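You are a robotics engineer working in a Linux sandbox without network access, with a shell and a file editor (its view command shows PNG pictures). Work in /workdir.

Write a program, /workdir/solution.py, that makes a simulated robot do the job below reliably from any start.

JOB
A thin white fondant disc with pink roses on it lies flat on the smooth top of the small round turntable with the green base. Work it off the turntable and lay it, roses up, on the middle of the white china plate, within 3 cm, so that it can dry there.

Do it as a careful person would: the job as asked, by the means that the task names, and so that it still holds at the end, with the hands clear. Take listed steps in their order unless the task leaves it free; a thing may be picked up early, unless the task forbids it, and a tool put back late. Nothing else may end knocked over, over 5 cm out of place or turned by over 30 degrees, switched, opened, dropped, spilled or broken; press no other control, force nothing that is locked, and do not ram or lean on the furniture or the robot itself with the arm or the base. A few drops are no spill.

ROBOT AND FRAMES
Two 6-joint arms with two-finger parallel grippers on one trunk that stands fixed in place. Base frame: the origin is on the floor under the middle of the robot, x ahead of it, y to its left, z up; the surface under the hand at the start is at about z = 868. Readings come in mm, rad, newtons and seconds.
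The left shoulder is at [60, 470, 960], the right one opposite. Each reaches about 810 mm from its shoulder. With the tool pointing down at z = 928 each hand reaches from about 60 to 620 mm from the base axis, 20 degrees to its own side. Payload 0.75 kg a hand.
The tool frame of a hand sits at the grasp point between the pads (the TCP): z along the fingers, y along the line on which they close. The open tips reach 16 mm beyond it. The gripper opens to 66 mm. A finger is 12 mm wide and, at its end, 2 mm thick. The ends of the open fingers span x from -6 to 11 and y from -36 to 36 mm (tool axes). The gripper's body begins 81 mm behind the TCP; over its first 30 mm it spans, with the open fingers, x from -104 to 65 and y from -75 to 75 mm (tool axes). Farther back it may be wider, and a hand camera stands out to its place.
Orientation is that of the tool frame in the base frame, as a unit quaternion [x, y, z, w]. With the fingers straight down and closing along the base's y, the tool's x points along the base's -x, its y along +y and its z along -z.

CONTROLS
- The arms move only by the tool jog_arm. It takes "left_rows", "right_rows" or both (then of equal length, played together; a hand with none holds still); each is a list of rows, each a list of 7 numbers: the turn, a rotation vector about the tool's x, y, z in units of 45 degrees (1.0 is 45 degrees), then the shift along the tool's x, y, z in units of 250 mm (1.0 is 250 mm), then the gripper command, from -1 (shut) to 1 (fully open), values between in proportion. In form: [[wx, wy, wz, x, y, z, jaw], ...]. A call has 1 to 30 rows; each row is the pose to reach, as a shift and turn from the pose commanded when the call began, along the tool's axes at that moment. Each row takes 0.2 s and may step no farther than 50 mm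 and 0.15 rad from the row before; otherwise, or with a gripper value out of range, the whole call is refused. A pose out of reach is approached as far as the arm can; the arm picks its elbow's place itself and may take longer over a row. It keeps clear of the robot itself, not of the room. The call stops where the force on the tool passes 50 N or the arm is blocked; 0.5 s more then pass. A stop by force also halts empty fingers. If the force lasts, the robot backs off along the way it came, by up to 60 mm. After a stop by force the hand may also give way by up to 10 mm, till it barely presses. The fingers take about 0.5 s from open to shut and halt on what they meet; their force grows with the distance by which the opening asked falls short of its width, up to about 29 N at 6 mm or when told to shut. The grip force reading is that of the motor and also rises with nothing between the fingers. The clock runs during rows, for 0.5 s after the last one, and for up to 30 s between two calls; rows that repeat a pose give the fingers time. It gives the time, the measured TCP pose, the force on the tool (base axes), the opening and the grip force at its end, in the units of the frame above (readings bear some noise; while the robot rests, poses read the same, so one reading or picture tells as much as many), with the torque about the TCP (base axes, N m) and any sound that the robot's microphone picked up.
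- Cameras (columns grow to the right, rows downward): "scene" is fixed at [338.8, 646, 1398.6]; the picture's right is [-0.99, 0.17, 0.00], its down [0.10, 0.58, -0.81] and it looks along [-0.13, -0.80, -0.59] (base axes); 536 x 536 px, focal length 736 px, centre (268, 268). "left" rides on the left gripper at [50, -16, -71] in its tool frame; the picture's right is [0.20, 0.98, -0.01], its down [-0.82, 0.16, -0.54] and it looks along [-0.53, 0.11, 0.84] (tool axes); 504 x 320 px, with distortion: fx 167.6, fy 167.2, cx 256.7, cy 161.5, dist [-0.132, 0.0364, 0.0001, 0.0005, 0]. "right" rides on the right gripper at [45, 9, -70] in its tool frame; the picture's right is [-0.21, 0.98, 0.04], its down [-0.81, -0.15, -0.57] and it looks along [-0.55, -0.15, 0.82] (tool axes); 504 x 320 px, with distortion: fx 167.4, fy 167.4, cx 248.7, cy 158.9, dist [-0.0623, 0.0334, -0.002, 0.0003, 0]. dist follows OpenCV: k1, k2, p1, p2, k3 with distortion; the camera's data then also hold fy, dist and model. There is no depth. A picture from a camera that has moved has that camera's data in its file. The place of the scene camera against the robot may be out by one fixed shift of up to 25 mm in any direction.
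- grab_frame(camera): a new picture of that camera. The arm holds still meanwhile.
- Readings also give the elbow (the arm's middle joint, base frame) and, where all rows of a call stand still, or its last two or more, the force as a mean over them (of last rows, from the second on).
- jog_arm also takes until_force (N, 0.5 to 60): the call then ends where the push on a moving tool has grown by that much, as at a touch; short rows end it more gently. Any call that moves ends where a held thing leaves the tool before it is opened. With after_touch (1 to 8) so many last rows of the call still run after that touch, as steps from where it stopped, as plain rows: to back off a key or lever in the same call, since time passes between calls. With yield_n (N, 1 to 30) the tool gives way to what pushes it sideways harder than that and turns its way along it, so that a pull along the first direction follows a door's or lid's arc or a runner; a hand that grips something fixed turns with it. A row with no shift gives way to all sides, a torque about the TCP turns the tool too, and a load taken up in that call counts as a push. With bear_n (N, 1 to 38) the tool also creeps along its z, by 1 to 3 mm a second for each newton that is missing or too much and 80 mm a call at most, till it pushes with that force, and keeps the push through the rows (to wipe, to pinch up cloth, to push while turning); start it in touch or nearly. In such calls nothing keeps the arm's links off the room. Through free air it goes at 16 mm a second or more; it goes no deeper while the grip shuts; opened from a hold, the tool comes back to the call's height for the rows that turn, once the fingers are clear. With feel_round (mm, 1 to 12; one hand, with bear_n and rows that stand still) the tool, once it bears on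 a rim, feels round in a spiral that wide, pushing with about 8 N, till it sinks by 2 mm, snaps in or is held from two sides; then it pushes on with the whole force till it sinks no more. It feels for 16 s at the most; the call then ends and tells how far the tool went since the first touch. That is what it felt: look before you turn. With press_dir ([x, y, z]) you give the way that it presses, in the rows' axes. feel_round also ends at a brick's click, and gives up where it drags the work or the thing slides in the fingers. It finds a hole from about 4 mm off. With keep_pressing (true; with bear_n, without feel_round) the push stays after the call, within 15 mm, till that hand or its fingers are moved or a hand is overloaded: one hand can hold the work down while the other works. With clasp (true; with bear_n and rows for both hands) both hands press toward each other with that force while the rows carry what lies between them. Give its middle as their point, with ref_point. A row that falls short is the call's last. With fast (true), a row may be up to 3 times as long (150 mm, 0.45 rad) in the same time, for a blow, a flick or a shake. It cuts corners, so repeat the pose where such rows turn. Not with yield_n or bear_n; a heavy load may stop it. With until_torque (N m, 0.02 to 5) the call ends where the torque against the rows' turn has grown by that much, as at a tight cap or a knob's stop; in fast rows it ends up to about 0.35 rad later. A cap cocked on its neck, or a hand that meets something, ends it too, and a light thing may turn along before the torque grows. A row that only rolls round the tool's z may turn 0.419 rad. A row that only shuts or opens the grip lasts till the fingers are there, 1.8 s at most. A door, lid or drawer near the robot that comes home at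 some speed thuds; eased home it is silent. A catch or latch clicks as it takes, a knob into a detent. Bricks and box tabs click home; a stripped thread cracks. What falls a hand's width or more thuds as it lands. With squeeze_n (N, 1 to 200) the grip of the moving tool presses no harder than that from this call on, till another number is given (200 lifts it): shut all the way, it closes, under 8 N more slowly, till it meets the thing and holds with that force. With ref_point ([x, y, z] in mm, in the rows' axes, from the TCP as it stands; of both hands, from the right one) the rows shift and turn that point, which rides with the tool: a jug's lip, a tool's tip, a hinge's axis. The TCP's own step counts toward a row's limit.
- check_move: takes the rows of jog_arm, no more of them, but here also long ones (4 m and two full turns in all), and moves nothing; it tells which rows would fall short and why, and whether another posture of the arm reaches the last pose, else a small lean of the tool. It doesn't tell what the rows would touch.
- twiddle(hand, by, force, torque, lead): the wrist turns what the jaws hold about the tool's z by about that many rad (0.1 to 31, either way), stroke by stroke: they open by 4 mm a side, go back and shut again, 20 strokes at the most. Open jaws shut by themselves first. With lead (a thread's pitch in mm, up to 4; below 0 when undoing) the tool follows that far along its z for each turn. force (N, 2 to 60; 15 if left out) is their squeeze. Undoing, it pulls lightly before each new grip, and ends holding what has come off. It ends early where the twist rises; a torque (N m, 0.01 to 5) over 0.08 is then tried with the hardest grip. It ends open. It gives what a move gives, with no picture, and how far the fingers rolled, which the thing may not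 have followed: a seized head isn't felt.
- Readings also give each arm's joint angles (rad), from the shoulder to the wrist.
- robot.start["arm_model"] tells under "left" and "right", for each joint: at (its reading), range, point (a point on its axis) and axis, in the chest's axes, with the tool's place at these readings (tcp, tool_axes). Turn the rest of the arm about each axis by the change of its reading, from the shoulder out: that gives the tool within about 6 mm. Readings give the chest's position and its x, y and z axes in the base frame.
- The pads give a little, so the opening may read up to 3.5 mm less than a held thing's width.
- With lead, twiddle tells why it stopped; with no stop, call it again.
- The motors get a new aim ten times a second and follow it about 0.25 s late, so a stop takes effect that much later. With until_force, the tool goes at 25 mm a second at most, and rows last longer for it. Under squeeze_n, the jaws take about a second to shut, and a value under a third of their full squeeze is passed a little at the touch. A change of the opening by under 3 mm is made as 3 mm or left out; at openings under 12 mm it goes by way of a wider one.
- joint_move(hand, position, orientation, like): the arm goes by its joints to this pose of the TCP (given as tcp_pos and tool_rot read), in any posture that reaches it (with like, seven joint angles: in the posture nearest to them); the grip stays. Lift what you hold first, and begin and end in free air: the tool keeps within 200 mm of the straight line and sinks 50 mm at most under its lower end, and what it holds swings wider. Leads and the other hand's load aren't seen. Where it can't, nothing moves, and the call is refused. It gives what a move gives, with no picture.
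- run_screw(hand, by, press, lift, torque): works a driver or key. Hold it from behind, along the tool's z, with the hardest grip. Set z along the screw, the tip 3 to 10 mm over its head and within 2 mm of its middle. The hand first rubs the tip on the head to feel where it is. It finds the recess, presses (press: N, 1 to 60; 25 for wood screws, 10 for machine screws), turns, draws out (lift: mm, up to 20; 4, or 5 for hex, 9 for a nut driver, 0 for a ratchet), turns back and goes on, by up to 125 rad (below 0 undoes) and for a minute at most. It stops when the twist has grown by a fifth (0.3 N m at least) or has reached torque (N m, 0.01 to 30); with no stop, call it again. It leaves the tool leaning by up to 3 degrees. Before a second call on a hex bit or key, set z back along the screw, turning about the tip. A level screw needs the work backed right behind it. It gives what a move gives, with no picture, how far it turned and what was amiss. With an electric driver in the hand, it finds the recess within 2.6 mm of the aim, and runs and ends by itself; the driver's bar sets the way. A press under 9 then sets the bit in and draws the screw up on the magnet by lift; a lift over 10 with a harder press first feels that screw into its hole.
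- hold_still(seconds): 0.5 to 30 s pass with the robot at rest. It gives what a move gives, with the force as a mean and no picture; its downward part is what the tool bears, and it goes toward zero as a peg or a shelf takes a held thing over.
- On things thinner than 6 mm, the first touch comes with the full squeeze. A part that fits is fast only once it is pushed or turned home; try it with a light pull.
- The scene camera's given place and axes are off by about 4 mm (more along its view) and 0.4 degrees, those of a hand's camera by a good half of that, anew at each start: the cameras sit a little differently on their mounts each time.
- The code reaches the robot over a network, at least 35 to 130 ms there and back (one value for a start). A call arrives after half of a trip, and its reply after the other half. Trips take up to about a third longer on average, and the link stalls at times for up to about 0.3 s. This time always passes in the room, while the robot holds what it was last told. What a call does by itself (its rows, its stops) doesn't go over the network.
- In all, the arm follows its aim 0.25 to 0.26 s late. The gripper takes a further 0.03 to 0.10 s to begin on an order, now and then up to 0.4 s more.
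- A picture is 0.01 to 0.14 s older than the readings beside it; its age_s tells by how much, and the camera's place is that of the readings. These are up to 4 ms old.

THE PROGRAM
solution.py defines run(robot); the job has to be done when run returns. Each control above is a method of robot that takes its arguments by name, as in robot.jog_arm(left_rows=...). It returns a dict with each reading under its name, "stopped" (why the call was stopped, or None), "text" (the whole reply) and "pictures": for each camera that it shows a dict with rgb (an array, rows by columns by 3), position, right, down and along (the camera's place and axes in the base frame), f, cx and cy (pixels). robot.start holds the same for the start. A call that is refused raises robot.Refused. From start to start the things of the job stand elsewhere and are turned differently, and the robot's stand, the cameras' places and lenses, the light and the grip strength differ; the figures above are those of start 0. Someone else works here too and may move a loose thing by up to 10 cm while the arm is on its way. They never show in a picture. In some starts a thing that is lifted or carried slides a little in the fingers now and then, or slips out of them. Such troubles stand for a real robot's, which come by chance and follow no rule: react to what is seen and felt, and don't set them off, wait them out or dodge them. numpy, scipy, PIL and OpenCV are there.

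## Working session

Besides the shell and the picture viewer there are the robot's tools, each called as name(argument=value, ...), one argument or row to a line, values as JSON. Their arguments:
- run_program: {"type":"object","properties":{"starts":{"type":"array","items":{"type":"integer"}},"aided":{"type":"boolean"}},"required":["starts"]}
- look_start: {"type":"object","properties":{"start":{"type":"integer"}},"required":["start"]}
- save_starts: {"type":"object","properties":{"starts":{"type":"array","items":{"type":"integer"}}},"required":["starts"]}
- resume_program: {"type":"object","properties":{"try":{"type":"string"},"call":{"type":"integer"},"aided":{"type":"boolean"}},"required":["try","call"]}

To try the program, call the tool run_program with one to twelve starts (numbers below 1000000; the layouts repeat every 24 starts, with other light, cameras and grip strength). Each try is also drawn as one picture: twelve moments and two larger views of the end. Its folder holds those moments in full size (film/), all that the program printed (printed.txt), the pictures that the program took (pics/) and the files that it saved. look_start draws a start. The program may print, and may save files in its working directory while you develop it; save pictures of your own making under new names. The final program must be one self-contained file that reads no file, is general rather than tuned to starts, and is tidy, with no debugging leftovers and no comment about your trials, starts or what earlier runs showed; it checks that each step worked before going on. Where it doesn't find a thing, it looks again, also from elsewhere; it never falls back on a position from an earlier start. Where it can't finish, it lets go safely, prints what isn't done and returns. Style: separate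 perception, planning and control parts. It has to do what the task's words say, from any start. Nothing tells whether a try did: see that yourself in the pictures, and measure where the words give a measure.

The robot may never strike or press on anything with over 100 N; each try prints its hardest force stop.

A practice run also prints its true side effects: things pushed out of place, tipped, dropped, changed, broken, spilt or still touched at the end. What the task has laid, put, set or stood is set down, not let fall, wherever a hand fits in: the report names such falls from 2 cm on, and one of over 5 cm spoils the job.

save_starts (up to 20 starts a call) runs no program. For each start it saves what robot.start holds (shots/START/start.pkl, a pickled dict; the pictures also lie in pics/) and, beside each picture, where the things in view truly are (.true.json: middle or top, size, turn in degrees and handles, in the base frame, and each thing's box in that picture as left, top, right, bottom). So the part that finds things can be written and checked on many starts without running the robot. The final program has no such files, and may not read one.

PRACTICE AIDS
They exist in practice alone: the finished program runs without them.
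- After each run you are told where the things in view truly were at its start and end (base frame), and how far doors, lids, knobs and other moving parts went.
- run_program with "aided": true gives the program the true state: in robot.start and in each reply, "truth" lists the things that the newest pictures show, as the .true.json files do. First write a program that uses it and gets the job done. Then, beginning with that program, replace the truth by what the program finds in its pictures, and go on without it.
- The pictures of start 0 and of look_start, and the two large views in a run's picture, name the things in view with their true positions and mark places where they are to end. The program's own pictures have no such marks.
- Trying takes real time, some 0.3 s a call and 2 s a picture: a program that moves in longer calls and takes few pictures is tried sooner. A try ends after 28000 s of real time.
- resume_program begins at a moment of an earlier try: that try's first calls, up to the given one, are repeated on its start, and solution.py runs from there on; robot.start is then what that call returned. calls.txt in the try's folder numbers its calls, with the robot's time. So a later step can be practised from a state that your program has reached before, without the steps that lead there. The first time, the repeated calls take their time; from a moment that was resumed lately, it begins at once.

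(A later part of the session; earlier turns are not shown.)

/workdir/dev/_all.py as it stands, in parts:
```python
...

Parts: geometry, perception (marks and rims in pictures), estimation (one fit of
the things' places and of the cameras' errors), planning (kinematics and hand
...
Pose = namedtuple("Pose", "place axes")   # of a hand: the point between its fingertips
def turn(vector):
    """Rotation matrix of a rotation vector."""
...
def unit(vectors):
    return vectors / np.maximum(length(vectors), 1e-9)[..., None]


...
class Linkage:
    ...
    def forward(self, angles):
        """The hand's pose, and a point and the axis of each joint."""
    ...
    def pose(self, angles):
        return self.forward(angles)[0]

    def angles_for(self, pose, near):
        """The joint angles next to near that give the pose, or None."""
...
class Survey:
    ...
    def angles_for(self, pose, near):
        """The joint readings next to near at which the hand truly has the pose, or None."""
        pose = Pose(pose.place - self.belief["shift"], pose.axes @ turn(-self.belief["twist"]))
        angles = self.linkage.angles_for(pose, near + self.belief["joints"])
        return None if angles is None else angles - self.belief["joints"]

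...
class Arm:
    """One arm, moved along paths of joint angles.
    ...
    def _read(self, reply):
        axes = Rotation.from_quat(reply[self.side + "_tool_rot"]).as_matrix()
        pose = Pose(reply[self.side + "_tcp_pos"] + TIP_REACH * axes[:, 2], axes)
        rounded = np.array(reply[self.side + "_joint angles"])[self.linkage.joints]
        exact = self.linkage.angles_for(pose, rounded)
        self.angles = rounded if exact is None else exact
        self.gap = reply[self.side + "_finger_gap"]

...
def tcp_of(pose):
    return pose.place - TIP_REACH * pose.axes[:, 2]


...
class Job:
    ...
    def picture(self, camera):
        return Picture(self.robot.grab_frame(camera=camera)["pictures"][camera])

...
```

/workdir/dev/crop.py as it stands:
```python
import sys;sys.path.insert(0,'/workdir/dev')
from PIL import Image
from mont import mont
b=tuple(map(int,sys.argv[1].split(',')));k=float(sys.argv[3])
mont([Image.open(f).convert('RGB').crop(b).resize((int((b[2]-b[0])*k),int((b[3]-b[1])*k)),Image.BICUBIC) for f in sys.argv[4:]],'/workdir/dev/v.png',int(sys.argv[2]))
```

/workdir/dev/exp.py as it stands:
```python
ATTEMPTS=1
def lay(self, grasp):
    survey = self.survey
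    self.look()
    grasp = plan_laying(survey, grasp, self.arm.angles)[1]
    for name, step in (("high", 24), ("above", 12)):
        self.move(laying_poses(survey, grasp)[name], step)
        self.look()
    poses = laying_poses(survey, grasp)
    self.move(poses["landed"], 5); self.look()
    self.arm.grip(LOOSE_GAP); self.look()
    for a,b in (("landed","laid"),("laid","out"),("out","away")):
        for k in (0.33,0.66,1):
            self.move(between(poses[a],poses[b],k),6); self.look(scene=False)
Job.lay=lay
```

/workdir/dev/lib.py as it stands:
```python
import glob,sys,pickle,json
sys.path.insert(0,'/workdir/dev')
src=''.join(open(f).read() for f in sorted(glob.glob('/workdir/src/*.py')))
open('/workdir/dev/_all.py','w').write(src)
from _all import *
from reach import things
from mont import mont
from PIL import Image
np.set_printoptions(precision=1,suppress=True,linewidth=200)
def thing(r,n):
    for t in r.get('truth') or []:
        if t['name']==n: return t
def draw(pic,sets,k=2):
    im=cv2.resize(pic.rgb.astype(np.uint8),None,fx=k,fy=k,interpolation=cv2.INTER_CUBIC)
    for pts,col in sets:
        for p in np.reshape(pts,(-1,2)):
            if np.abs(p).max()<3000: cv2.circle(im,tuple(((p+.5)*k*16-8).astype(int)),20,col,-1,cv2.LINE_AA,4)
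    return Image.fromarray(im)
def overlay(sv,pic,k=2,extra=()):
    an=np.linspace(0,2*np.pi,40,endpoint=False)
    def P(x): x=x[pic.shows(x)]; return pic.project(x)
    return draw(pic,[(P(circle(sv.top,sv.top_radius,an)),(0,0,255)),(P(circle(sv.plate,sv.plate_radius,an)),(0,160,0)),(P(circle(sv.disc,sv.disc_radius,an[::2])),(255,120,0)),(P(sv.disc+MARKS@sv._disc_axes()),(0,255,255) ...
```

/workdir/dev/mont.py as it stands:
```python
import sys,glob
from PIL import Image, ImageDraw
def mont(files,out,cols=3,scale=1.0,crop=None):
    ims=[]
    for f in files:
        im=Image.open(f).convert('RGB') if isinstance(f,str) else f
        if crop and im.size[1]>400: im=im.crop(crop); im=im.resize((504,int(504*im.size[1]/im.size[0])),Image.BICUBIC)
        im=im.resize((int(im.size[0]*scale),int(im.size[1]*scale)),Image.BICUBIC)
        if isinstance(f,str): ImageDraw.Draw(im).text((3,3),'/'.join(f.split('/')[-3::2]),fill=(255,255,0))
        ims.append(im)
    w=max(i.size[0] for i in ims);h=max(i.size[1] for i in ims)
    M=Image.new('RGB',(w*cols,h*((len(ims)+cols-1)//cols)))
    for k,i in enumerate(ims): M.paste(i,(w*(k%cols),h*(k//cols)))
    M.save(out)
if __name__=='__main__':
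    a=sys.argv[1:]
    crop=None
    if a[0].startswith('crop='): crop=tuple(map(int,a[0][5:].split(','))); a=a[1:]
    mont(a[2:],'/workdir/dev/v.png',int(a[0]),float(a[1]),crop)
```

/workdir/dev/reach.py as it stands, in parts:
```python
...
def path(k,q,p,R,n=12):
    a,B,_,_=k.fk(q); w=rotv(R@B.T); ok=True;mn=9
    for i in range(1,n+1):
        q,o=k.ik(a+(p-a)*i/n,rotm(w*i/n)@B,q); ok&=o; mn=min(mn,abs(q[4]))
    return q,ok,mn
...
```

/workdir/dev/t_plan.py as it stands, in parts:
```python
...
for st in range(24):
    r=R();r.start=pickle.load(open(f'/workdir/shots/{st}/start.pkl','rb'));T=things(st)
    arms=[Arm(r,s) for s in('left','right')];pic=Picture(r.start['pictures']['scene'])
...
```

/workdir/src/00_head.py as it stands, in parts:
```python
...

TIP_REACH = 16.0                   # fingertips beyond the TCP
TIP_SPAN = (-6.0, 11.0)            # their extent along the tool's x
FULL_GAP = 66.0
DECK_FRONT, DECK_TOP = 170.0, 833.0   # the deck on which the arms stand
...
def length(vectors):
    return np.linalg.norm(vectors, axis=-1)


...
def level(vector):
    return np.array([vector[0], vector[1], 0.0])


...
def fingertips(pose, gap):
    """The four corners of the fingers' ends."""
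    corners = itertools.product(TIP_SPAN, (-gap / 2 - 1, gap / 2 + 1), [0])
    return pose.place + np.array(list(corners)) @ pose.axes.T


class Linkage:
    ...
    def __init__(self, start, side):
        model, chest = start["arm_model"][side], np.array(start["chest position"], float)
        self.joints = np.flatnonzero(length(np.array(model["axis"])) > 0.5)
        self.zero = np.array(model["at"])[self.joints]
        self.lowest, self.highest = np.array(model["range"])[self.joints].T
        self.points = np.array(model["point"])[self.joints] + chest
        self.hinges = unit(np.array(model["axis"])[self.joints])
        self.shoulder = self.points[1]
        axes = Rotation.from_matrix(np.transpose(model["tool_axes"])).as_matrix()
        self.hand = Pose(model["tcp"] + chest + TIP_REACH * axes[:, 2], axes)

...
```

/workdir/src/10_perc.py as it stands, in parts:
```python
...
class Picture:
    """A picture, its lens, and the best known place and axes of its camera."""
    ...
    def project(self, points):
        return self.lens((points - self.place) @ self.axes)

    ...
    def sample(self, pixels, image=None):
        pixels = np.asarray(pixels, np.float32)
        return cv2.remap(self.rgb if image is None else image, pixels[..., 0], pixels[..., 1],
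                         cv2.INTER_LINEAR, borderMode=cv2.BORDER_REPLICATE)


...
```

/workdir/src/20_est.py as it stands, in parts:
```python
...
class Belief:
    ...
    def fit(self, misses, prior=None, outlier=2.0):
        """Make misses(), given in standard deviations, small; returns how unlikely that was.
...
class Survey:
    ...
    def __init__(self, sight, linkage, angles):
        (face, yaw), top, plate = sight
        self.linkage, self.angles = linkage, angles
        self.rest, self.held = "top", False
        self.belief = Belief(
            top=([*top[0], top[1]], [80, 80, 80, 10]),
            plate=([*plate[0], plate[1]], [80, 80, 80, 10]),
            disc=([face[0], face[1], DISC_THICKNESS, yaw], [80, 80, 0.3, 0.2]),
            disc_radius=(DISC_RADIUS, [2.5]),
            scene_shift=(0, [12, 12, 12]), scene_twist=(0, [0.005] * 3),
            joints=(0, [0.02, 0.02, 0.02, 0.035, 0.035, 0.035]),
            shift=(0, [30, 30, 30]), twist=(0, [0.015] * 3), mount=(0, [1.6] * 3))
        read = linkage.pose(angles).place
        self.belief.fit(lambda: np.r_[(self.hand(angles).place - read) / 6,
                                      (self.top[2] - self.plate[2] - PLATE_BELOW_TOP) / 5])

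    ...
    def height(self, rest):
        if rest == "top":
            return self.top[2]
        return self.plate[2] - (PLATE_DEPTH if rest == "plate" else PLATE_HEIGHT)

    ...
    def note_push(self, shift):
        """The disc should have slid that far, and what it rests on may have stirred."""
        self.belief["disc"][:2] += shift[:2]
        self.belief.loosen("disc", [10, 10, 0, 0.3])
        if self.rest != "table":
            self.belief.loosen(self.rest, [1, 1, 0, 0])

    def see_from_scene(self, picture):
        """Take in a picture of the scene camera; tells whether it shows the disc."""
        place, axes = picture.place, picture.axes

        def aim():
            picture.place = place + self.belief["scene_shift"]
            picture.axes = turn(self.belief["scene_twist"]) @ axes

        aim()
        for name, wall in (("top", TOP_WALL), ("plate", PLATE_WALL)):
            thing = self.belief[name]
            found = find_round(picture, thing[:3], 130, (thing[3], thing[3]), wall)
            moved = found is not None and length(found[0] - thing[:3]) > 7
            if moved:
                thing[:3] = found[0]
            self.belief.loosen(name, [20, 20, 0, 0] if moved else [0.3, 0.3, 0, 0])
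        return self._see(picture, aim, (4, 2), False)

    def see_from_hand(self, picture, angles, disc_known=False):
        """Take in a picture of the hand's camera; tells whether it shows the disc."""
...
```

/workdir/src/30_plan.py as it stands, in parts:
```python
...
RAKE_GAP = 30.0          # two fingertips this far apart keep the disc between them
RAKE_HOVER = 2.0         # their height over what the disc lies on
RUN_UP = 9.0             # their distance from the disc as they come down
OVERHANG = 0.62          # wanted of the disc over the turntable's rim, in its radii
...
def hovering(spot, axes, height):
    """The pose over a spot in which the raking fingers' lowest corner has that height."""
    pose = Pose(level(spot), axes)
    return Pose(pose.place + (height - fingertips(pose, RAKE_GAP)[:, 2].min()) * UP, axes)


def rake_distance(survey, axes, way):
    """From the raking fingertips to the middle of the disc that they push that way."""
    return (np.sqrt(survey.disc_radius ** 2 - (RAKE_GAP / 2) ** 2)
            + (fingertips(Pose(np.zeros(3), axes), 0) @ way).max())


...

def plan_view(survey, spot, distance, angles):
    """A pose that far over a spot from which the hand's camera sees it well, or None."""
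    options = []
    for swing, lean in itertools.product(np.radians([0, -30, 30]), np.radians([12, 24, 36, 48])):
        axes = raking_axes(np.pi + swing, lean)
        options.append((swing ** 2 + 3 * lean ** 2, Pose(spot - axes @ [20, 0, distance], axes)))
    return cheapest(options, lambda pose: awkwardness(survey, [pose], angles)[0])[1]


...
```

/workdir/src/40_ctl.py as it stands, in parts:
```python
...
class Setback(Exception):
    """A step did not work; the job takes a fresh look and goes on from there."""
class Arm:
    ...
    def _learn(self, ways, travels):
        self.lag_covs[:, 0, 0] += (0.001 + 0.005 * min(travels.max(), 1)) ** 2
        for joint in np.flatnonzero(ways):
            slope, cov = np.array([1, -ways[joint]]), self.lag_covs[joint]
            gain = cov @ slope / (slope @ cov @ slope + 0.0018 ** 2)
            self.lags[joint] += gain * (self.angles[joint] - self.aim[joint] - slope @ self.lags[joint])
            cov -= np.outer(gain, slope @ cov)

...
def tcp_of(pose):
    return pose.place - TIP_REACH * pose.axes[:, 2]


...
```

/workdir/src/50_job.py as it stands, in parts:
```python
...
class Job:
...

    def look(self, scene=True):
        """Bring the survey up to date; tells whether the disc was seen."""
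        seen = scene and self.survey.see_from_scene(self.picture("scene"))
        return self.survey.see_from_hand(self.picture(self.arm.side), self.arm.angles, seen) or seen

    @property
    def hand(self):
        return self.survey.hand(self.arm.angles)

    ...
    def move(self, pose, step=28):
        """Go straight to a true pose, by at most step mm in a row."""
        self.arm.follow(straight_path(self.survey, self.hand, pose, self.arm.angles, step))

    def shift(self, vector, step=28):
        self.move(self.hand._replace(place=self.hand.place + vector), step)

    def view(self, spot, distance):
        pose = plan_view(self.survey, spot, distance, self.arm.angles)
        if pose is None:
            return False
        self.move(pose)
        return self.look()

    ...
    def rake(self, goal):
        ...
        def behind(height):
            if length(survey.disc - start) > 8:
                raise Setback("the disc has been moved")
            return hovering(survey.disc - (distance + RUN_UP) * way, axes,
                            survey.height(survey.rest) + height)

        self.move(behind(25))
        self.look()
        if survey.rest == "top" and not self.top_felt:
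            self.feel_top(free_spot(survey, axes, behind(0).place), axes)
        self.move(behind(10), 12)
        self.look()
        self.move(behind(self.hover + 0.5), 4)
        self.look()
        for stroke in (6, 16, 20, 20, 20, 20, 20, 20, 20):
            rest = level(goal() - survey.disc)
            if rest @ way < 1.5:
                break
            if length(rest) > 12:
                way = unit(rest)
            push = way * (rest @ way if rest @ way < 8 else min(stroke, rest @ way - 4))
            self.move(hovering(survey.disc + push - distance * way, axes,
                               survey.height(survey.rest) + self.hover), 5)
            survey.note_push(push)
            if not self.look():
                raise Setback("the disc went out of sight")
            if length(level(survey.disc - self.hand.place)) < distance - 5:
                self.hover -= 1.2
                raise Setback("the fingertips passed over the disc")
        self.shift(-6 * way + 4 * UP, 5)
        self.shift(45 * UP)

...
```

View /workdir/dev/v.png

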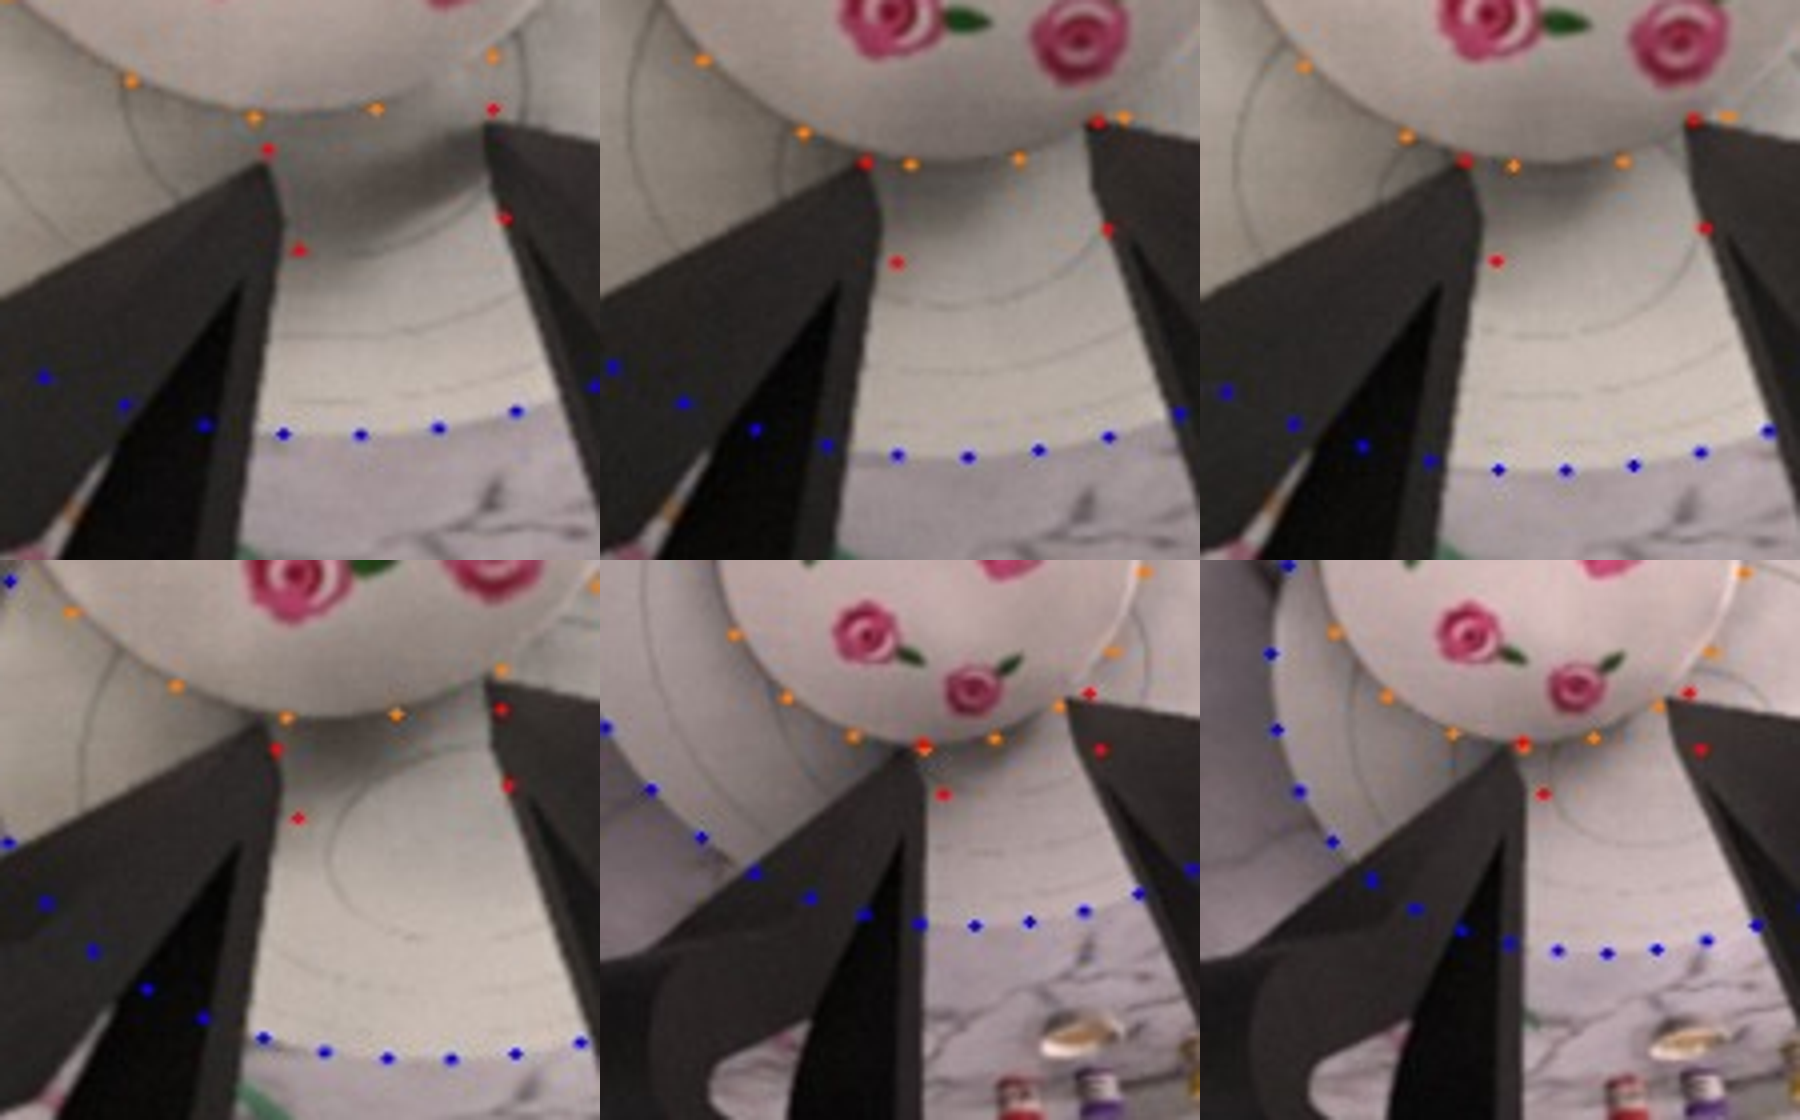

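```bash
cd /workdir/dev && cat > t_lag.py <<'E'
from lib import *
np.set_printoptions(formatter={'float':lambda x:'%5.1f'%x})
def lags(run,side='right'):
    L=pickle.load(open(f'/workdir/runs/{run}/log.pkl','rb'))
    class R: start=L[0][2]
    a=Arm(R,side);lk=a.linkage;aim=a.angles;out=[]
    for i,(n,k,r) in enumerate(L):
        if n!='jog_arm' or side+'_rows' not in k: continue
        o=lk.pose(aim);aims=[]
        for row in k[side+'_rows']:
            ax=o.axes@turn(np.array(row[:3])*np.pi/4);p=tcp_of(o)+o.axes@np.array(row[3:6])*250+16*ax[:,2]
            aim=lk.angles_for(Pose(p,ax),aim);aims.append(aim)
        q0=a.angles;a._read(r);pose,P,H=lk.forward(a.angles);J=np.cross(H,pose.place-P)
        Jt=np.cross(H,tcp_of(pose)-P)
        out.append((i,q0,a.angles,np.array(aims),J,Jt@r[side+'_wrist_force']/1000+H@r[side+'_ft_torque']))
    return out
if __name__=='__main__':
    for i,q0,q,aims,J,tau in lags(sys.argv[1]):
        if int(sys.argv[2])<=i<=int(sys.argv[3]): print('%3d'%i,'dq',(q-q0)*1000,'lag',(q-aims[-1])*1000,'Jz',J[[1,2,4],2]/100,'tau',tau[[1,2,4]])
E
python3 t_lag.py 008_start0 2 56; python3 t_lag.py 007_start19 14 50
```

```text
  2 dq [ 84.4  29.6 -243.1 -106.6  27.1 -463.6] lag [ -1.6 -15.4  16.5  -1.4  -1.2   7.7] Jz [ -5.2  -3.2  -0.4] tau [  3.9   7.5   6.2]
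  5 dq [-26.1 -125.6 431.5 -73.4 -261.0 548.5] lag [  2.7  21.2   0.6   4.0   2.1  -6.5] Jz [ -5.0  -3.3  -0.3] tau [ -1.5  -6.7  -4.8]
 10 dq [ -9.7  16.0 106.7  -4.4 -130.7  13.8] lag [  3.6 -14.6  -9.4   1.3   8.4   0.9] Jz [ -5.0  -3.3  -0.3] tau [ -3.4  -3.1  -0.6]
 13 dq [ -0.5   0.9   6.0  -2.0  -7.8   1.2] lag [  3.1 -13.8  -3.4  -0.7   0.6   2.1] Jz [ -5.0  -3.3  -0.3] tau [ -3.2  -3.8  -1.2]
 14 dq [-69.7 101.6 -78.1   6.2 -25.2 -30.1] lag [  4.6 -11.7   2.4  -2.4  13.3   2.6] Jz [ -5.3  -3.3  -0.3] tau [  2.6   6.8   4.9]
 17 dq [ -6.0   5.1  35.1  -1.6 -47.3   8.2] lag [  3.2 -11.3 -14.9   2.3  11.7  -4.3] Jz [ -5.3  -3.3  -0.3] tau [ -3.7  -3.2  -0.7]
 19 dq [ -1.1   1.5  22.3   4.8 -21.4   7.7] lag [  2.1 -11.8 -13.9  -2.4  12.2   2.1] Jz [ -5.3  -3.3  -0.3] tau [ -3.3  -3.2  -0.8]
 21 dq [ -0.0   0.8   5.8  -0.2  -6.7  -0.8] lag [  2.1 -12.5 -11.9  -2.7  10.7  -2.8] Jz [ -5.3  -3.3  -0.3] tau [ -2.9  -3.0  -0.8]
 23 dq [  0.4   2.8   3.8   0.3  -3.9  -0.8] lag [  2.5 -10.8 -11.6  -2.4  11.4  -4.4] Jz [ -5.3  -3.3  -0.3] tau [ -2.5  -1.7   0.0]
 25 dq [ -1.0   0.2   3.1   1.1  -5.1  -0.5] lag [  1.5 -10.6 -12.0   4.9  10.9  -5.8] Jz [ -5.3  -3.3  -0.3] tau [ -3.2  -3.2  -0.9]
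 27 dq [ -0.5   1.5   4.6  -0.9  -8.9   1.0] lag [  1.0 -11.5 -10.8   4.2   6.7  -5.6] Jz [ -5.3  -3.3  -0.3] tau [ -3.0  -3.1  -0.9]
 29 dq [  1.4  -0.2   9.2   0.2  -2.8   6.4] lag [ -3.8 -12.8  -5.1   4.7   3.9  -0.0] Jz [ -5.2  -3.2  -0.3] tau [ -3.3  -3.4  -0.9]
 31 dq [  0.9   0.5   0.1  -2.6 -11.6   0.7] lag [ -3.0 -13.5   6.9   2.4   1.4   0.6] Jz [ -5.3  -3.3  -0.3] tau [ -0.1   2.4   2.3]
 33 dq [ -2.0   0.6  -1.4   0.2   0.6  -0.2] lag [  2.8 -14.2   2.2   2.6  -2.4   0.5] Jz [ -5.3  -3.3  -0.3] tau [ -0.4   2.2   1.9]
 35 dq [  1.6   0.2   0.9  -6.0   0.2   1.4] lag [ -3.4 -15.2 -15.5  -3.4  -2.2  -0.6] Jz [ -5.3  -3.3  -0.3] tau [ -7.5 -10.0  -4.4]
 37 dq [  1.4  -0.9 -20.1   5.1  29.9  -8.5] lag [ -2.0  30.2   5.7   0.3   1.2   2.6] Jz [ -5.3  -3.3  -0.3] tau [  5.0   3.4   0.3]
 38 dq [ -0.3  -2.9  -0.9   1.5   6.0  -7.6] lag [ -2.3  35.0 -16.4  -1.4   5.5   1.9] Jz [ -5.3  -3.2  -0.3] tau [  0.3  -5.1  -4.6]
 41 dq [  0.5  -9.1  29.8  -4.8 -34.0   8.7] lag [ -1.7  25.9  -4.3   1.3   3.8   1.5] Jz [ -5.2  -3.3  -0.3] tau [ -1.1  -6.7  -4.6]
 44 dq [ 25.2 -24.9  39.1  -1.4 -10.7  21.8] lag [ -3.7  25.7  -7.3  -0.1   2.9  -2.6] Jz [ -5.2  -3.2  -0.3] tau [ -0.6  -5.9  -4.1]
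 47 dq [ 25.8  -0.7   6.4 -20.9   1.8  50.5] lag [-17.2 -14.1  -6.8 -10.1  -6.6   0.7] Jz [ -5.2  -3.2  -0.3] tau [ -5.0  -5.6  -2.5]
 50 dq [ 53.6  22.1 -39.7   7.3  26.0  35.1] lag [ -2.5 -17.2   8.6  -9.4  -3.5   6.5] Jz [ -5.2  -3.2  -0.3] tau [  1.6   6.2   4.0]
 53 dq [114.2  21.8 -23.1 -10.9  28.9 112.1] lag [ -0.1 -13.9  12.4  -5.5  -8.4   5.4] Jz [ -5.2  -3.2  -0.2] tau [  2.2   6.7   4.2]
 56 dq [ -0.3 -22.2 -119.4  11.6 144.4 -33.2] lag [ -0.4  28.9  10.1  -3.2  -3.3   4.4] Jz [ -5.2  -3.2  -0.2] tau [  4.3   3.2   0.3]
 14 dq [-46.2  94.2 -68.3   6.3 -36.8 -46.4] lag [  3.1 -10.2   6.3   2.9  10.0  -0.7] Jz [ -5.0  -3.1  -0.2] tau [  2.2   6.3   4.3]
 17 dq [ -4.5  11.2  28.2  -2.4 -32.3   4.1] lag [ -1.0 -11.3  -7.1   7.9   6.2 -11.7] Jz [ -5.0  -3.1  -0.2] tau [ -3.1  -2.9  -0.6]
 19 dq [  8.6   9.0   7.7  -7.9 -18.1  15.0] lag [ -2.2  -8.5 -10.3   0.6   7.9  -2.7] Jz [ -5.0  -3.1  -0.2] tau [ -2.8  -2.2  -0.3]
 21 dq [  0.9  -1.0   9.9  -2.0 -10.1   0.6] lag [ -1.3 -12.5  -4.2  -1.4   3.6  -6.1] Jz [ -5.0  -3.1  -0.2] tau [ -3.1  -2.7  -0.4]
 23 dq [ -0.7   6.4  -9.6   3.1   3.1   1.9] lag [  2.4  -7.6   2.7   0.6   6.7  -5.0] Jz [ -5.0  -3.1  -0.2] tau [  2.2   6.6   3.9]
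 25 dq [ -0.7  -3.1   8.7  -1.9  -9.9  -1.2] lag [  1.7 -10.6 -11.0   4.3   5.7  -6.2] Jz [ -5.0  -3.1  -0.2] tau [ -7.2  -7.9  -2.7]
 27 dq [  1.1   0.0   0.1  -3.1   0.0   0.2] lag [  2.8 -13.7 -13.8   1.3  10.1  -7.5] Jz [ -5.0  -3.1  -0.2] tau [ -6.2  -5.0  -1.3]
 29 dq [  0.1  -0.7 -19.0   0.3  32.5  -1.1] lag [  2.9  30.4  11.1  -3.0  -2.2   5.3] Jz [ -5.0  -3.1  -0.2] tau [  4.4   2.9   0.1]
 30 dq [ -5.8  -7.7   3.4  14.3  -4.6 -18.3] lag [  2.2  34.4 -11.4   2.9   9.0  -1.2] Jz [ -5.0  -3.1  -0.2] tau [  0.4  -4.5  -3.6]
 33 dq [ -0.9   2.7  11.9  -7.3 -19.6   9.3] lag [  1.3  -8.5 -13.0   2.1   7.7  -7.9] Jz [ -5.0  -3.1  -0.2] tau [ -2.5  -2.4  -0.5]
 36 dq [ 23.0 -34.6  61.2  -3.8 -20.7  31.0] lag [ -4.3  31.8 -11.7   2.2   7.6  -8.3] Jz [ -4.9  -3.1  -0.2] tau [ -0.6  -5.9  -3.9]
 39 dq [ 25.8 -47.1  76.2  -4.6 -25.3  38.6] lag [ -4.9  30.9 -11.2   5.5   8.4  -4.1] Jz [ -4.7  -3.0  -0.2] tau [ -0.5  -6.2  -4.1]
 42 dq [ 34.7 -59.1  91.5 -16.2 -28.2  38.8] lag [ -1.7  27.7  -8.9   0.1   7.9   0.4] Jz [ -4.6  -3.0  -0.2] tau [ -0.8  -6.0  -3.7]
 45 dq [ 17.3 -74.4 111.2  -6.9 -38.0  25.2] lag [ -3.1  24.5  -8.4   3.0   7.4  -3.6] Jz [ -4.3  -3.0  -0.2] tau [ -0.5  -5.7  -3.4]
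 48 dq [ 36.0 -95.0 138.8  -8.1 -40.9  47.5] lag [ -3.8  23.4  -9.7   3.3   4.8  -3.0] Jz [ -4.0  -2.9  -0.2] tau [  0.1  -5.2  -3.1]
```

```bash
cd /workdir && python3 dev/crop.py 140,100,360,240 4 2 shots/{0,1,3,8}/pics/000_right.png shots/{0,1,3,8}/pics/000_left.png shots/{11,14,19,23}/pics/000_right.png
```

```text
(no output)
```

View /workdir/dev/v.png

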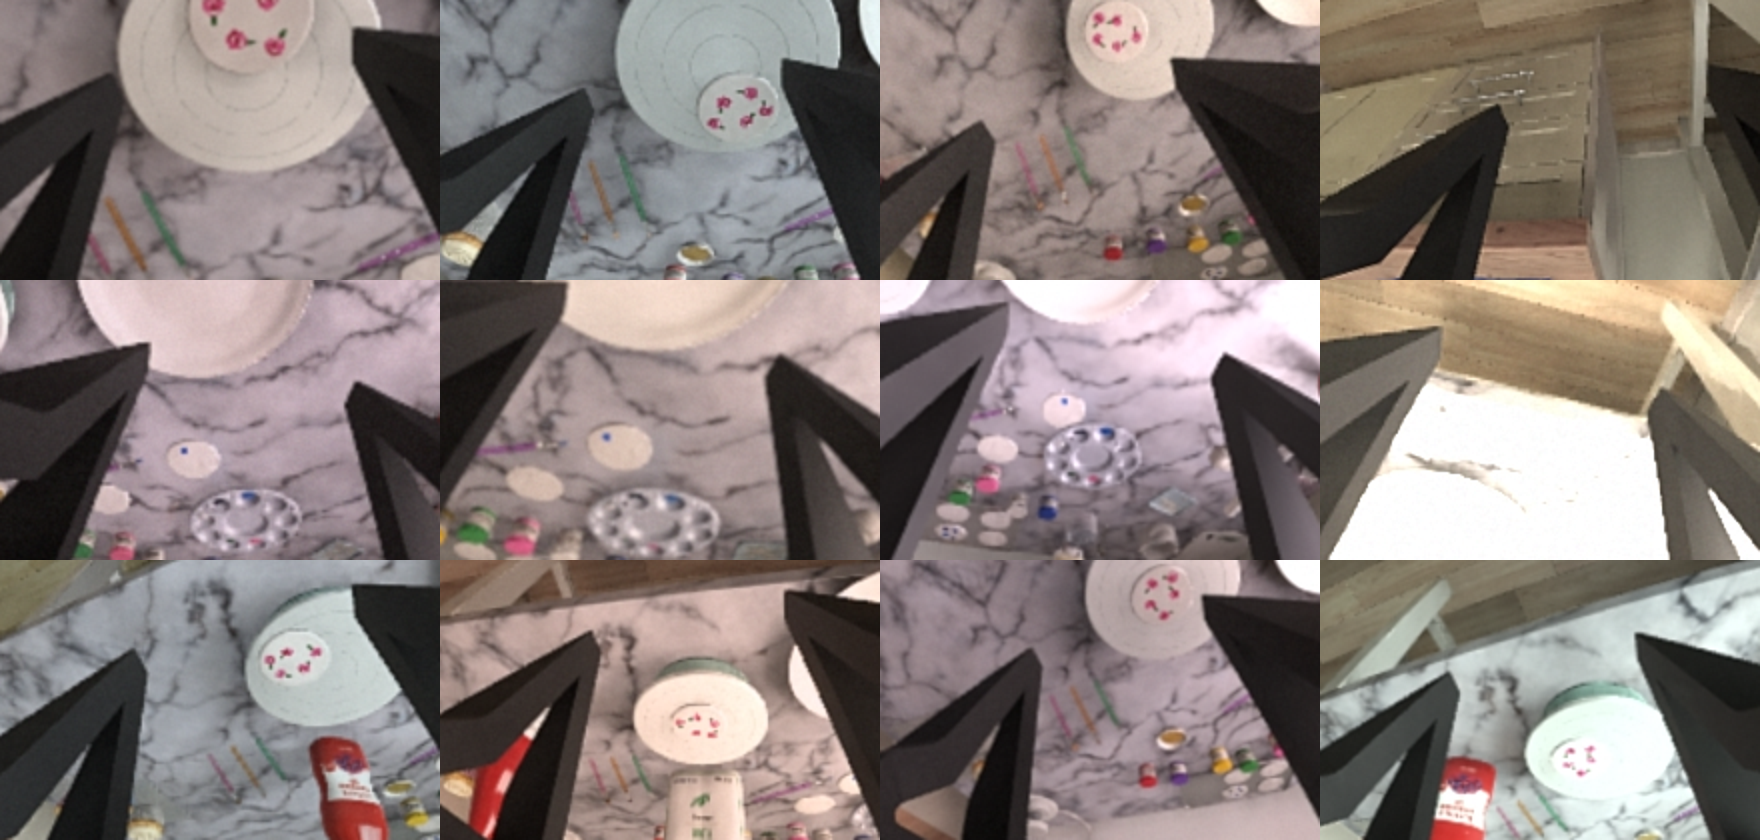

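```bash
cd /workdir && python3 - <<'E'
s=open('src/10_perc.py').read()
s=s.rstrip('\n')+'''


def measure_finger(picture, edges):
    """Find a dark finger's outline near where its edges, pairs of points, are expected.

    Returns which of the points along them show, their pixels, and the edges' normals there.
    """
    pixels = picture.project(edges)
    ways = unit(pixels[:, -1] - pixels[:, 0])
    normals = np.repeat(np.column_stack([-ways[:, 1], ways[:, 0]]), edges.shape[1], 0)
    pixels = pixels.reshape(-1, 2)
    normals *= np.sign(((pixels - pixels.mean(0)) * normals).sum(1, keepdims=True))
    light = picture.rgb.mean(-1)
    shifts = np.array(list(itertools.product(np.arange(-16, 17), repeat=2)))
    outside, inside = (picture.sample(pixels + shifts[:, None] + side * normals, light)
                       for side in (1.5, -1.5))
    contrast = np.minimum((outside - inside) / (outside + inside + 10), 0.3)
    pixels = pixels + shifts[contrast.sum(1).argmax()]
    offsets = np.arange(-5, 5.01, 0.125)
    profiles = picture.sample(pixels[:, None] + offsets[:, None] * normals[:, None], light)
    found = offsets[ndimage.gaussian_filter1d(profiles, 5, axis=1, order=1).argmax(1)]
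    good = (np.abs(found) < 2.5) & (profiles[:, -12] > 1.4 * profiles[:, 12:40].min(1) + 5)
    return good, (pixels + found[:, None] * normals)[good], normals[good]


'''
open('src/10_perc.py','w').write(s)
E
cat > dev/t_fing.py <<'E'
from lib import *
from scipy.optimize import least_squares
np.set_printoptions(precision=2)
def edges(x,gap,sg):
    xa,ya,xb,yb,zb,xc,xd,yd,yi=x
    E=np.array([[[xa,ya,-20],[xb,yb,zb]],[[xb,yi,zb],[xc,yi,zb]],[[xc,yi,zb],[xd,yd,-20]]])
    P=E[:,:1]+np.linspace(0.2,0.8,6)[:,None]*(E[:,1:]-E[:,:1])
    return (P+[0,gap/2,0])*[1,sg,1]
D=[]
def add(key,data,rd,side):
    R=Rotation.from_quat(rd[side+'_tool_rot']).as_matrix();p=np.array(rd[side+'_tcp_pos'])+16*R[:,2]
    pic=Picture(data);pic.place=R.T@(pic.place-p);pic.axes=R.T@pic.axes;D.append((key,pic,rd[side+'_finger_gap']))
for st in range(24):
    S=pickle.load(open(f'/workdir/shots/{st}/start.pkl','rb'))
    for j,side in enumerate(('right','left')): add(2*st+j,S['pictures'][side],S,side)
for st in (0,19):
    L=pickle.load(open(f'/workdir/runs/007_start{st}/log.pkl','rb'))
    for i in (12,16,18): 
        rd=[r for n,k,r in L[:i] if n=='jog_arm'][-1];add(2*st,L[i][2]['pictures']['right'],rd,'right')
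x=np.array([8,14,8,2,0,-4,-7,2,0.]);M=np.zeros((48,3))
for it in range(4):
    obs=[]
    for key,pic,gap in D:
        for sg in (-1,1): obs.append((key,pic,gap,sg,*measure_finger(pic,edges(x,gap,sg)-M[key])))
    def f(v):
        m=v[9:].reshape(-1,3)
        return np.concatenate([((pic.project(edges(v[:9],gap,sg).reshape(-1,3)[g]-m[key])-px)*n).sum(1)/0.3 for key,pic,gap,sg,g,px,n in obs]+[m.ravel()/3,(v[:9]-[8,14,8,2,0,-4,-7,2,0])/10])
    s=least_squares(f,np.r_[x,M.ravel()],loss='cauchy',f_scale=2);x=s.x[:9];M=s.x[9:].reshape(-1,3)
    print(x,'med',np.median(np.abs(s.fun))*0.3,'mean R',M[::2].mean(0),'L',M[1::2].mean(0),'sd',M.std(0),'min n',min(o[4].sum() for o in obs))
print(M[0],M[38],np.abs(M).max(0))
for i in list(range(len(D)))[-6:]+[0,38]:
    o=obs[2*i:2*i+2]
    print(o[0][0],o[0][2],least_squares(lambda m:np.concatenate([((pic.project(edges(x,gap,sg).reshape(-1,3)[g]-m)-px)*n).sum(1) for key,pic,gap,sg,g,px,n in o]),np.zeros(3)).x)
E
cd dev && python3 t_fing.py
```

```text
[12.85 11.32  8.48  2.48 -0.24 -0.82 -7.66  1.99 -0.1 ] med 0.1377316028307066 mean R [-0.5   1.52  0.55] L [ 0.68  0.27 -0.87] sd [2.25 1.56 2.56] min n 10
[12.67 10.85  8.65  2.3  -0.13 -0.83 -7.9   1.86 -0.07] med 0.1322114020991375 mean R [-0.5   1.53  0.57] L [ 0.67  0.25 -0.84] sd [2.23 1.57 2.49] min n 11
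[12.67 10.89  8.65  2.34 -0.12 -0.83 -7.95  1.88 -0.06] med 0.1277947756229314 mean R [-0.5   1.53  0.57] L [ 0.67  0.26 -0.82] sd [2.24 1.57 2.49] min n 11
[12.69 10.8   8.63  2.39 -0.13 -0.84 -7.95  1.88 -0.07] med 0.1274703527452266 mean R [-0.5   1.53  0.56] L [ 0.67  0.25 -0.82] sd [2.23 1.57 2.49] min n 11
[-1.96  0.67  2.64] [ 2.31  3.74 -1.44] [5.19 4.6  6.94]
0 65.9 [-2.09  0.66  2.94]
0 30.0 [-1.57  0.51  2.73]
0 30.0 [-2.17  0.77  2.5 ]
38 66.1 [ 2.12  3.95 -1.64]
38 30.0 [ 2.39  3.37 -1.14]
38 30.0 [ 2.31  3.69 -1.02]
0 65.9 [-1.64  0.58  1.62]
38 66.1 [ 2.25  3.84 -1.44]
```

```bash
cd /workdir && python3 - <<'E'
def sub(f,*pairs):
    s=open(f).read()
    for a,b in pairs:
        assert a in s,(f,a)
        s=s.replace(a,b)
    open(f,'w').write(s)
open('dev/ed.py','w').write('''def sub(f,*pairs):
    f='/workdir/'+f;s=open(f).read()
    for a,b in pairs:
        assert a in s,(f,a)
        s=s.replace(a,b)
    open(f,'w').write(s)
def cut(f,a,b,new):
    f='/workdir/'+f;s=open(f).read();i=s.index(a);j=s.index(b,i) if b else len(s)
    open(f,'w').write(s[:i]+new+s[j:])
''')
import sys;sys.path.insert(0,'dev');from ed import *
cut('src/00_head.py','TIP_REACH = 16.0','FULL_GAP','''TIPS = np.array([3.9, 0.0, 16.0])  # the point between the fingertips, in the tool's frame
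TIP_HALF_WIDTH = 4.8
# A finger's outline as its hand's camera sees it, from its tip's middle with y outward.
FINGER_EDGES = np.array([[[8.8, 10.8, -20], [4.7, 2.4, 0]], [[4.7, 0, 0], [-4.7, 0, 0]],
                         [[-4.7, 0, 0], [-11.9, 1.9, -20]]])
''')
sub('src/00_head.py',('TIP_REACH * axes[:, 2]','axes @ TIPS'),('product(TIP_SPAN, ','product((-TIP_HALF_WIDTH, TIP_HALF_WIDTH), '))
sub('src/40_ctl.py',('TIP_REACH * axes[:, 2]','axes @ TIPS'),('TIP_REACH * pose.axes[:, 2]','pose.axes @ TIPS'),
('''            gain = cov @ slope / (slope @ cov @ slope + 0.0018 ** 2)
            self.lags[joint] += gain * (self.angles[joint] - self.aim[joint] - slope @ self.lags[joint])
''','''            spread = np.sqrt(slope @ cov @ slope + 0.0018 ** 2)
            gain = cov @ slope / spread ** 2
            news = self.angles[joint] - self.aim[joint] - slope @ self.lags[joint]
            self.lags[joint] += gain * np.clip(news, -2 * spread, 2 * spread)
'''))
sub('src/20_est.py',('mount=(0, [1.6] * 3)','mount=(0, [2.4] * 3)'),
('''    def see_from_scene(self''','''    def see_fingers(self, picture, angles, gap):
        """Learn from the fingers' outlines in a hand's picture where its camera sits."""
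        read = self.linkage.pose(angles)
        shares = np.linspace(0.2, 0.8, 6)[:, None]
        outline = FINGER_EDGES[:, :1] + shares * np.diff(FINGER_EDGES, axis=1) + [0, gap / 2, 0]

        def placed(points):
            return read.place + (points - self.belief["mount"]) @ read.axes.T

        fingers = [(edges.reshape(-1, 3), *measure_finger(picture, placed(edges)))
                   for edges in (outline, outline * [1, -1, 1])]
        self.belief.fit(lambda: np.concatenate(
            [((picture.project(placed(points[shown])) - pixels) * normals).sum(1) / 0.6
             for points, shown, pixels, normals in fingers]), outlier=1.0)

    def see_from_scene(self'''))
sub('src/30_plan.py',('RAKE_HOVER = 2.0 ','RAKE_HOVER = 1.5 '),('''def rake_distance(survey, axes, way):
    """From the raking fingertips to the middle of the disc that they push that way."""
    return (np.sqrt(survey.disc_radius ** 2 - (RAKE_GAP / 2) ** 2)
            + (fingertips(Pose(np.zeros(3), axes), 0) @ way).max())''','''def rake_distance(survey):
    """From the raking fingertips to the middle of the disc that they push."""
    return np.sqrt(survey.disc_radius ** 2 - (RAKE_GAP / 2) ** 2) + TIP_HALF_WIDTH + 0.5'''))
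sub('src/50_job.py',('rake_distance(survey, axes, way)','rake_distance(survey)'),
('''    def look(self, scene=True):
        """Bring the survey up to date; tells whether the disc was seen."""
        seen = scene and self.survey.see_from_scene(self.picture("scene"))
        return self.survey.see_from_hand(self.picture(self.arm.side), self.arm.angles, seen) or seen
''','''    def look(self, scene=True, fingers=False):
        """Bring the survey up to date; tells whether the disc was seen."""
        seen = scene and self.survey.see_from_scene(self.picture("scene"))
        picture = self.picture(self.arm.side)
        if fingers:
            self.survey.see_fingers(picture, self.arm.angles, self.arm.gap)
        return self.survey.see_from_hand(picture, self.arm.angles, seen) or seen
'''),('''        self.move(pose)
        return self.look()''','''        self.move(pose)
        return self.look(fingers=True)'''),('behind(self.hover + 0.5)','behind(self.hover)'))
cut('src/50_job.py','        for stroke in (6, 16','        self.shift(-6 * way','''        for stroke in [2] + [13] * 14:
            push = plan_stroke(survey, goal(), way, stroke)
            if push is None:
                break
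            self.move(hovering(survey.disc + push - distance * way, axes,
                               survey.height(survey.rest) + self.hover), 5)
            survey.note_push(push)
            if not self.look():
                raise Setback("the disc went out of sight")
            if length(level(survey.disc - distance * way - self.hand.place)) > 6:
                self.hover = max(self.hover - 0.7, 0)
                raise Setback("the disc did not stay between the fingertips")
''')
sub('src/30_plan.py',('''def plan_view(''','''def plan_stroke(survey, goal, way, most):
    """The disc's next shift toward the goal, about along way; None if it has come far enough."""
    rest = level(goal - survey.disc)
    ahead = rest @ way
    aside = rest - ahead * way
    if survey.rest == "top":
        outward = unit(level(survey.disc - survey.top)) @ way
        if outward > 0.3:
            ahead = min(ahead, (OVERHANG * survey.disc_radius - survey.overhang) / outward)
    if ahead < 1.5:
        return None
    ahead = min(most, ahead if ahead < 9 else ahead - 4)
    return ahead * way + min(length(aside), 0.2 * ahead) * unit(aside)


def plan_view('''))
E
dev/build.sh dev "$(cat dev/exp.py)"
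```

```text
(no output)
```

run_program(
  starts=[0],
  aided=true,
)

```text
start 0: the program ran to its end; ended at 109 s after 110 calls; force stops 0; side effects: none; picture: runs/009_start0/film.png
truly, at the start (base frame, mm): pink rose topper middle [360.0, -76.0, 917.0], turned -70.0 degrees; side plate middle [335.0, 161.0, 878.0], turned 1.0 degrees; turntable plate middle [398.0, -83.0, 909.0], turned to 0.0 degrees (shut 0.0, open 360.0); icing turntable middle [398.0, -83.0, 885.0], turned -89.0 degrees; green liner brush middle [615.0, -203.0, 872.0], turned -176.0 degrees; orange wash brush middle [622.0, -251.0, 872.0], turned -180.0 degrees; purple paintbrush middle [642.0, 73.0, 872.0], turned -56.0 degrees; part-painted topper middle [584.0, 205.0, 870.0], turned -86.0 degrees; pink dusting brush middle [629.0, -300.0, 872.0], turned 176.0 degrees; washing-up liquid middle [440.0, 533.0, 981.0], turned -157.0 degrees; gold dust pan middle [725.0, -94.0, 874.0], turned -80.0 degrees; plain topper middle [705.0, 91.0, 870.0], turned -47.0 degrees
truly, at the end (base frame, mm): pink rose topper middle [315.0, 152.0, 876.0], turned -41.0 degrees; side plate middle [335.0, 161.0, 878.0], turned 1.0 degrees; turntable plate middle [398.0, -83.0, 909.0], turned to -2.5 degrees (shut 0.0, open 360.0); icing turntable middle [398.0, -83.0, 885.0], turned -89.0 degrees; part-painted topper middle [584.0, 205.0, 870.0], turned -86.0 degrees; purple paintbrush middle [642.0, 73.0, 872.0], turned -56.0 degrees; washing-up liquid middle [440.0, 533.0, 981.0], turned -157.0 degrees; plain topper middle [705.0, 91.0, 870.0], turned -47.0 degrees
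truly, parts that move: turntable plate turns from 0 (shut) to 360 (open) degrees: 0 at the start, -2.9 to 0.6 on the way, -2.5 at the end
Not done: the disc is not on the middle of the plate
```

```bash
cd /workdir && sed -n '14,40p' runs/009_start0/out.txt | cut -c1-85; tail -26 runs/009_start0/out.txt | sed 's/top d.*|/ /; s/top\[398.*//'; python3 dev/crop.py 130,40,370,280 4 1.8 $(ls runs/009_start0/ov_*r.jpg | tail -12 | head -8)
```

```text
 18 look rake/feel_top  1 top d [-37.7   6.7] oh-7.0 tip13.1 corr [-1.2 -0.3  0.6] | 
 19 move rake/feel_top  [8.8 4.1 8. ] err [-0.1  1.4  1.8] gap 30.0
 20 look rake/feel_top  1 top d [-37.7   6.7] oh-7.0 tip8.8 corr [ 0.1 -0.4  0.1] | m
 22 look rake/feel_top  1 top d [-37.7   6.7] oh-7.0 tip7.2 corr [0.2 0.3 0.1] | m5 0
 24 look rake/feel_top  1 top d [-37.7   6.7] oh-7.0 tip5.2 corr [-0.1  0.2  0. ] | m
 26 look rake/feel_top  1 top d [-37.7   6.7] oh-7.0 tip0.9 corr [ 0.1 -0.1 -0.1] | m
 28 look rake/feel_top  0 top d [-37.7   6.7] oh-7.0 tip1.6 corr [0. 0. 0.] | 0 0 0 0
 30 look rake/feel_top  1 top d [-37.7   6.7] oh-7.0 tip1.6 corr [0.1 0.3 0.2] | m5 0
 32 look rake/feel_top  0 top d [-37.7   6.7] oh-7.0 tip-0.4 corr [0. 0. 0.] | 0 0 0 
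 34 look rake/feel_top  0 top d [-37.7   6.7] oh-7.0 tip-0.5 corr [0. 0. 0.] | 0 0 0 
 35 move feel_top/shift [10.2  5.9 12.2] err [-0.9 -0.5 -5.3] gap 30.0
 36 move ng_to_rim/rake [ 8.7  4.3 11. ] err [ 0.  -0.2  0.8] gap 30.0
 38 look ng_to_rim/rake 1 top d [-37.8   6.6] oh-7.1 tip10.6 corr [-0.2 -0.6 -0.2] | 
 39 move ng_to_rim/rake [8.7 4.2 2.5] err [ 1.  -0.1 -0.3] gap 30.0
 41 look ng_to_rim/rake 1 top d [-37.8   6.6] oh-7.1 tip1.1 corr [ 0.  -0.1 -0. ] | m
 42 move ng_to_rim/rake [-2.3  4.9  2.5] err [ 0.2  0.3 -0.4] gap 30.0
 44 look ng_to_rim/rake 1 top d [-13.9  -3.9] oh-31.1 tip0.9 corr [ 27.3 -10.8  -0.2]
 45 move ng_to_rim/rake [10.7 -2.5  2.5] err [1.1 0.1 0.9] gap 30.0
 47 look ng_to_rim/rake 1 top d [-26.9   0.6] oh-18.7 tip2.4 corr [0.3 0.4 0. ] | m5 
 48 move ng_to_rim/rake [-2.3  1.9  2.5] err [-0.1 -0.4  1. ] gap 30.0
 50 look ng_to_rim/rake 1 top d [-41.1   4.1] oh-4.3 tip2.6 corr [-0.  -0.1  0.1] | m
 51 move ng_to_rim/rake [-16.5   5.5   2.5] err [-0.3 -0.2  0.9] gap 30.0
 53 look ng_to_rim/rake 1 top d [-55.7   8.2] oh10.6 tip2.4 corr [0.4 0.  0.1] | m5 7
 54 move ng_to_rim/rake [-25.8   6.1   2.5] err [-0.2  0.8  0.6] gap 30.0
 56 look ng_to_rim/rake 1 top d [-65.    9.4] oh20.0 tip2.0 corr [ 0.1 -0.  -0.1] | m
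 57 move ng_to_rim/rake [-29.6   7.2   2.5] err [-0.1  0.6  0.5] gap 30.0
 59 look ng_to_rim/rake 1 top d [-68.7  10.7] oh23.9 tip2.0 corr [-0.1 -0.1  0. ] | m
 84 move lay            [-75.6 238.4   9.6] err [0.  0.8 0.8] gap 2.9
 86 look lay            0   11 0 0 0 0 TRUE d[-57. 244.   4.] tilt 30 
 87 move lay            [-75.6 238.4  -5.4] err [1.4 0.1 0.1] gap 2.9
 89 look lay            0   14 0 0 0 0 TRUE d[-55. 244. -11.] tilt 30 
 90 grip 18.0 -> 17.9 0.0
 92 look lay            0   22 0 0 0 0 TRUE d[-56. 244. -17.] tilt 27 
 93 move lay            [-77.5 237.4 -12.8] err [-0.5 -1.1 -4.3] gap 17.9
 94 look lay            0   22 0 0 0 0 TRUE d[-59. 242. -22.] tilt 19 
 95 move lay            [-79.5 236.6 -20.2] err [-0.8  0.5  3.3] gap 17.9
 96 look lay            0   19 0 0 0 0 TRUE d[-61. 243. -22.] tilt 19 
 97 move lay            [-81.6 235.8 -27.8] err [0.3 0.7 2.5] gap 17.9
 98 look lay            0   20 0 0 0 0 TRUE d[-60. 242. -25.] tilt 13 
 99 move lay            [-88.7 233.  -27.7] err [-1.  -0.1 -4. ] gap 17.9
100 look lay            0   21 0 0 0 0 TRUE d[-69. 240. -28.] tilt 8 
101 move lay            [-95.8 230.2 -27.7] err [ 0.5  0.2 -3.8] gap 17.9
102 look lay            0   22 0 0 0 0 TRUE d[-74. 238. -27.] tilt 10 
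103 move lay            [-103.1  227.4  -27.6] err [-1.6 -0.7 -4. ] gap 17.9
104 look lay            0   22 0 0 0 0 TRUE d[-84. 234. -27.] tilt 9 
105 move lay            [-106.5  226.    -6.5] err [-0.5  0.4 -2. ] gap 17.9
106 look lay            0   24 0 0 0 0 TRUE d[-86. 234. -18.] tilt 26 
107 move lay            [-109.9  224.7   14.7] err [-0.3  0.7  3.2] gap 17.9
108 look lay            0   26 0 0 0 0 TRUE d[-83. 235. -33.] tilt 0 
109 move lay            [-113.4  223.4   36.5] err [ 0.1 -0.3 -1.4] gap 17.9
110 look lay            0   27 0 0 0 0 TRUE d[-83. 235. -33.] tilt 0 
Not done: the disc is not on the middle of the plate
END top [396.9 -77.2 912.7] R81.5 plate [333.4 165.9 886.6] R106.2 disc [327.8 -67.2 917.4] r35.8 mount [-1.9  1.2  2.6] calls 111
```

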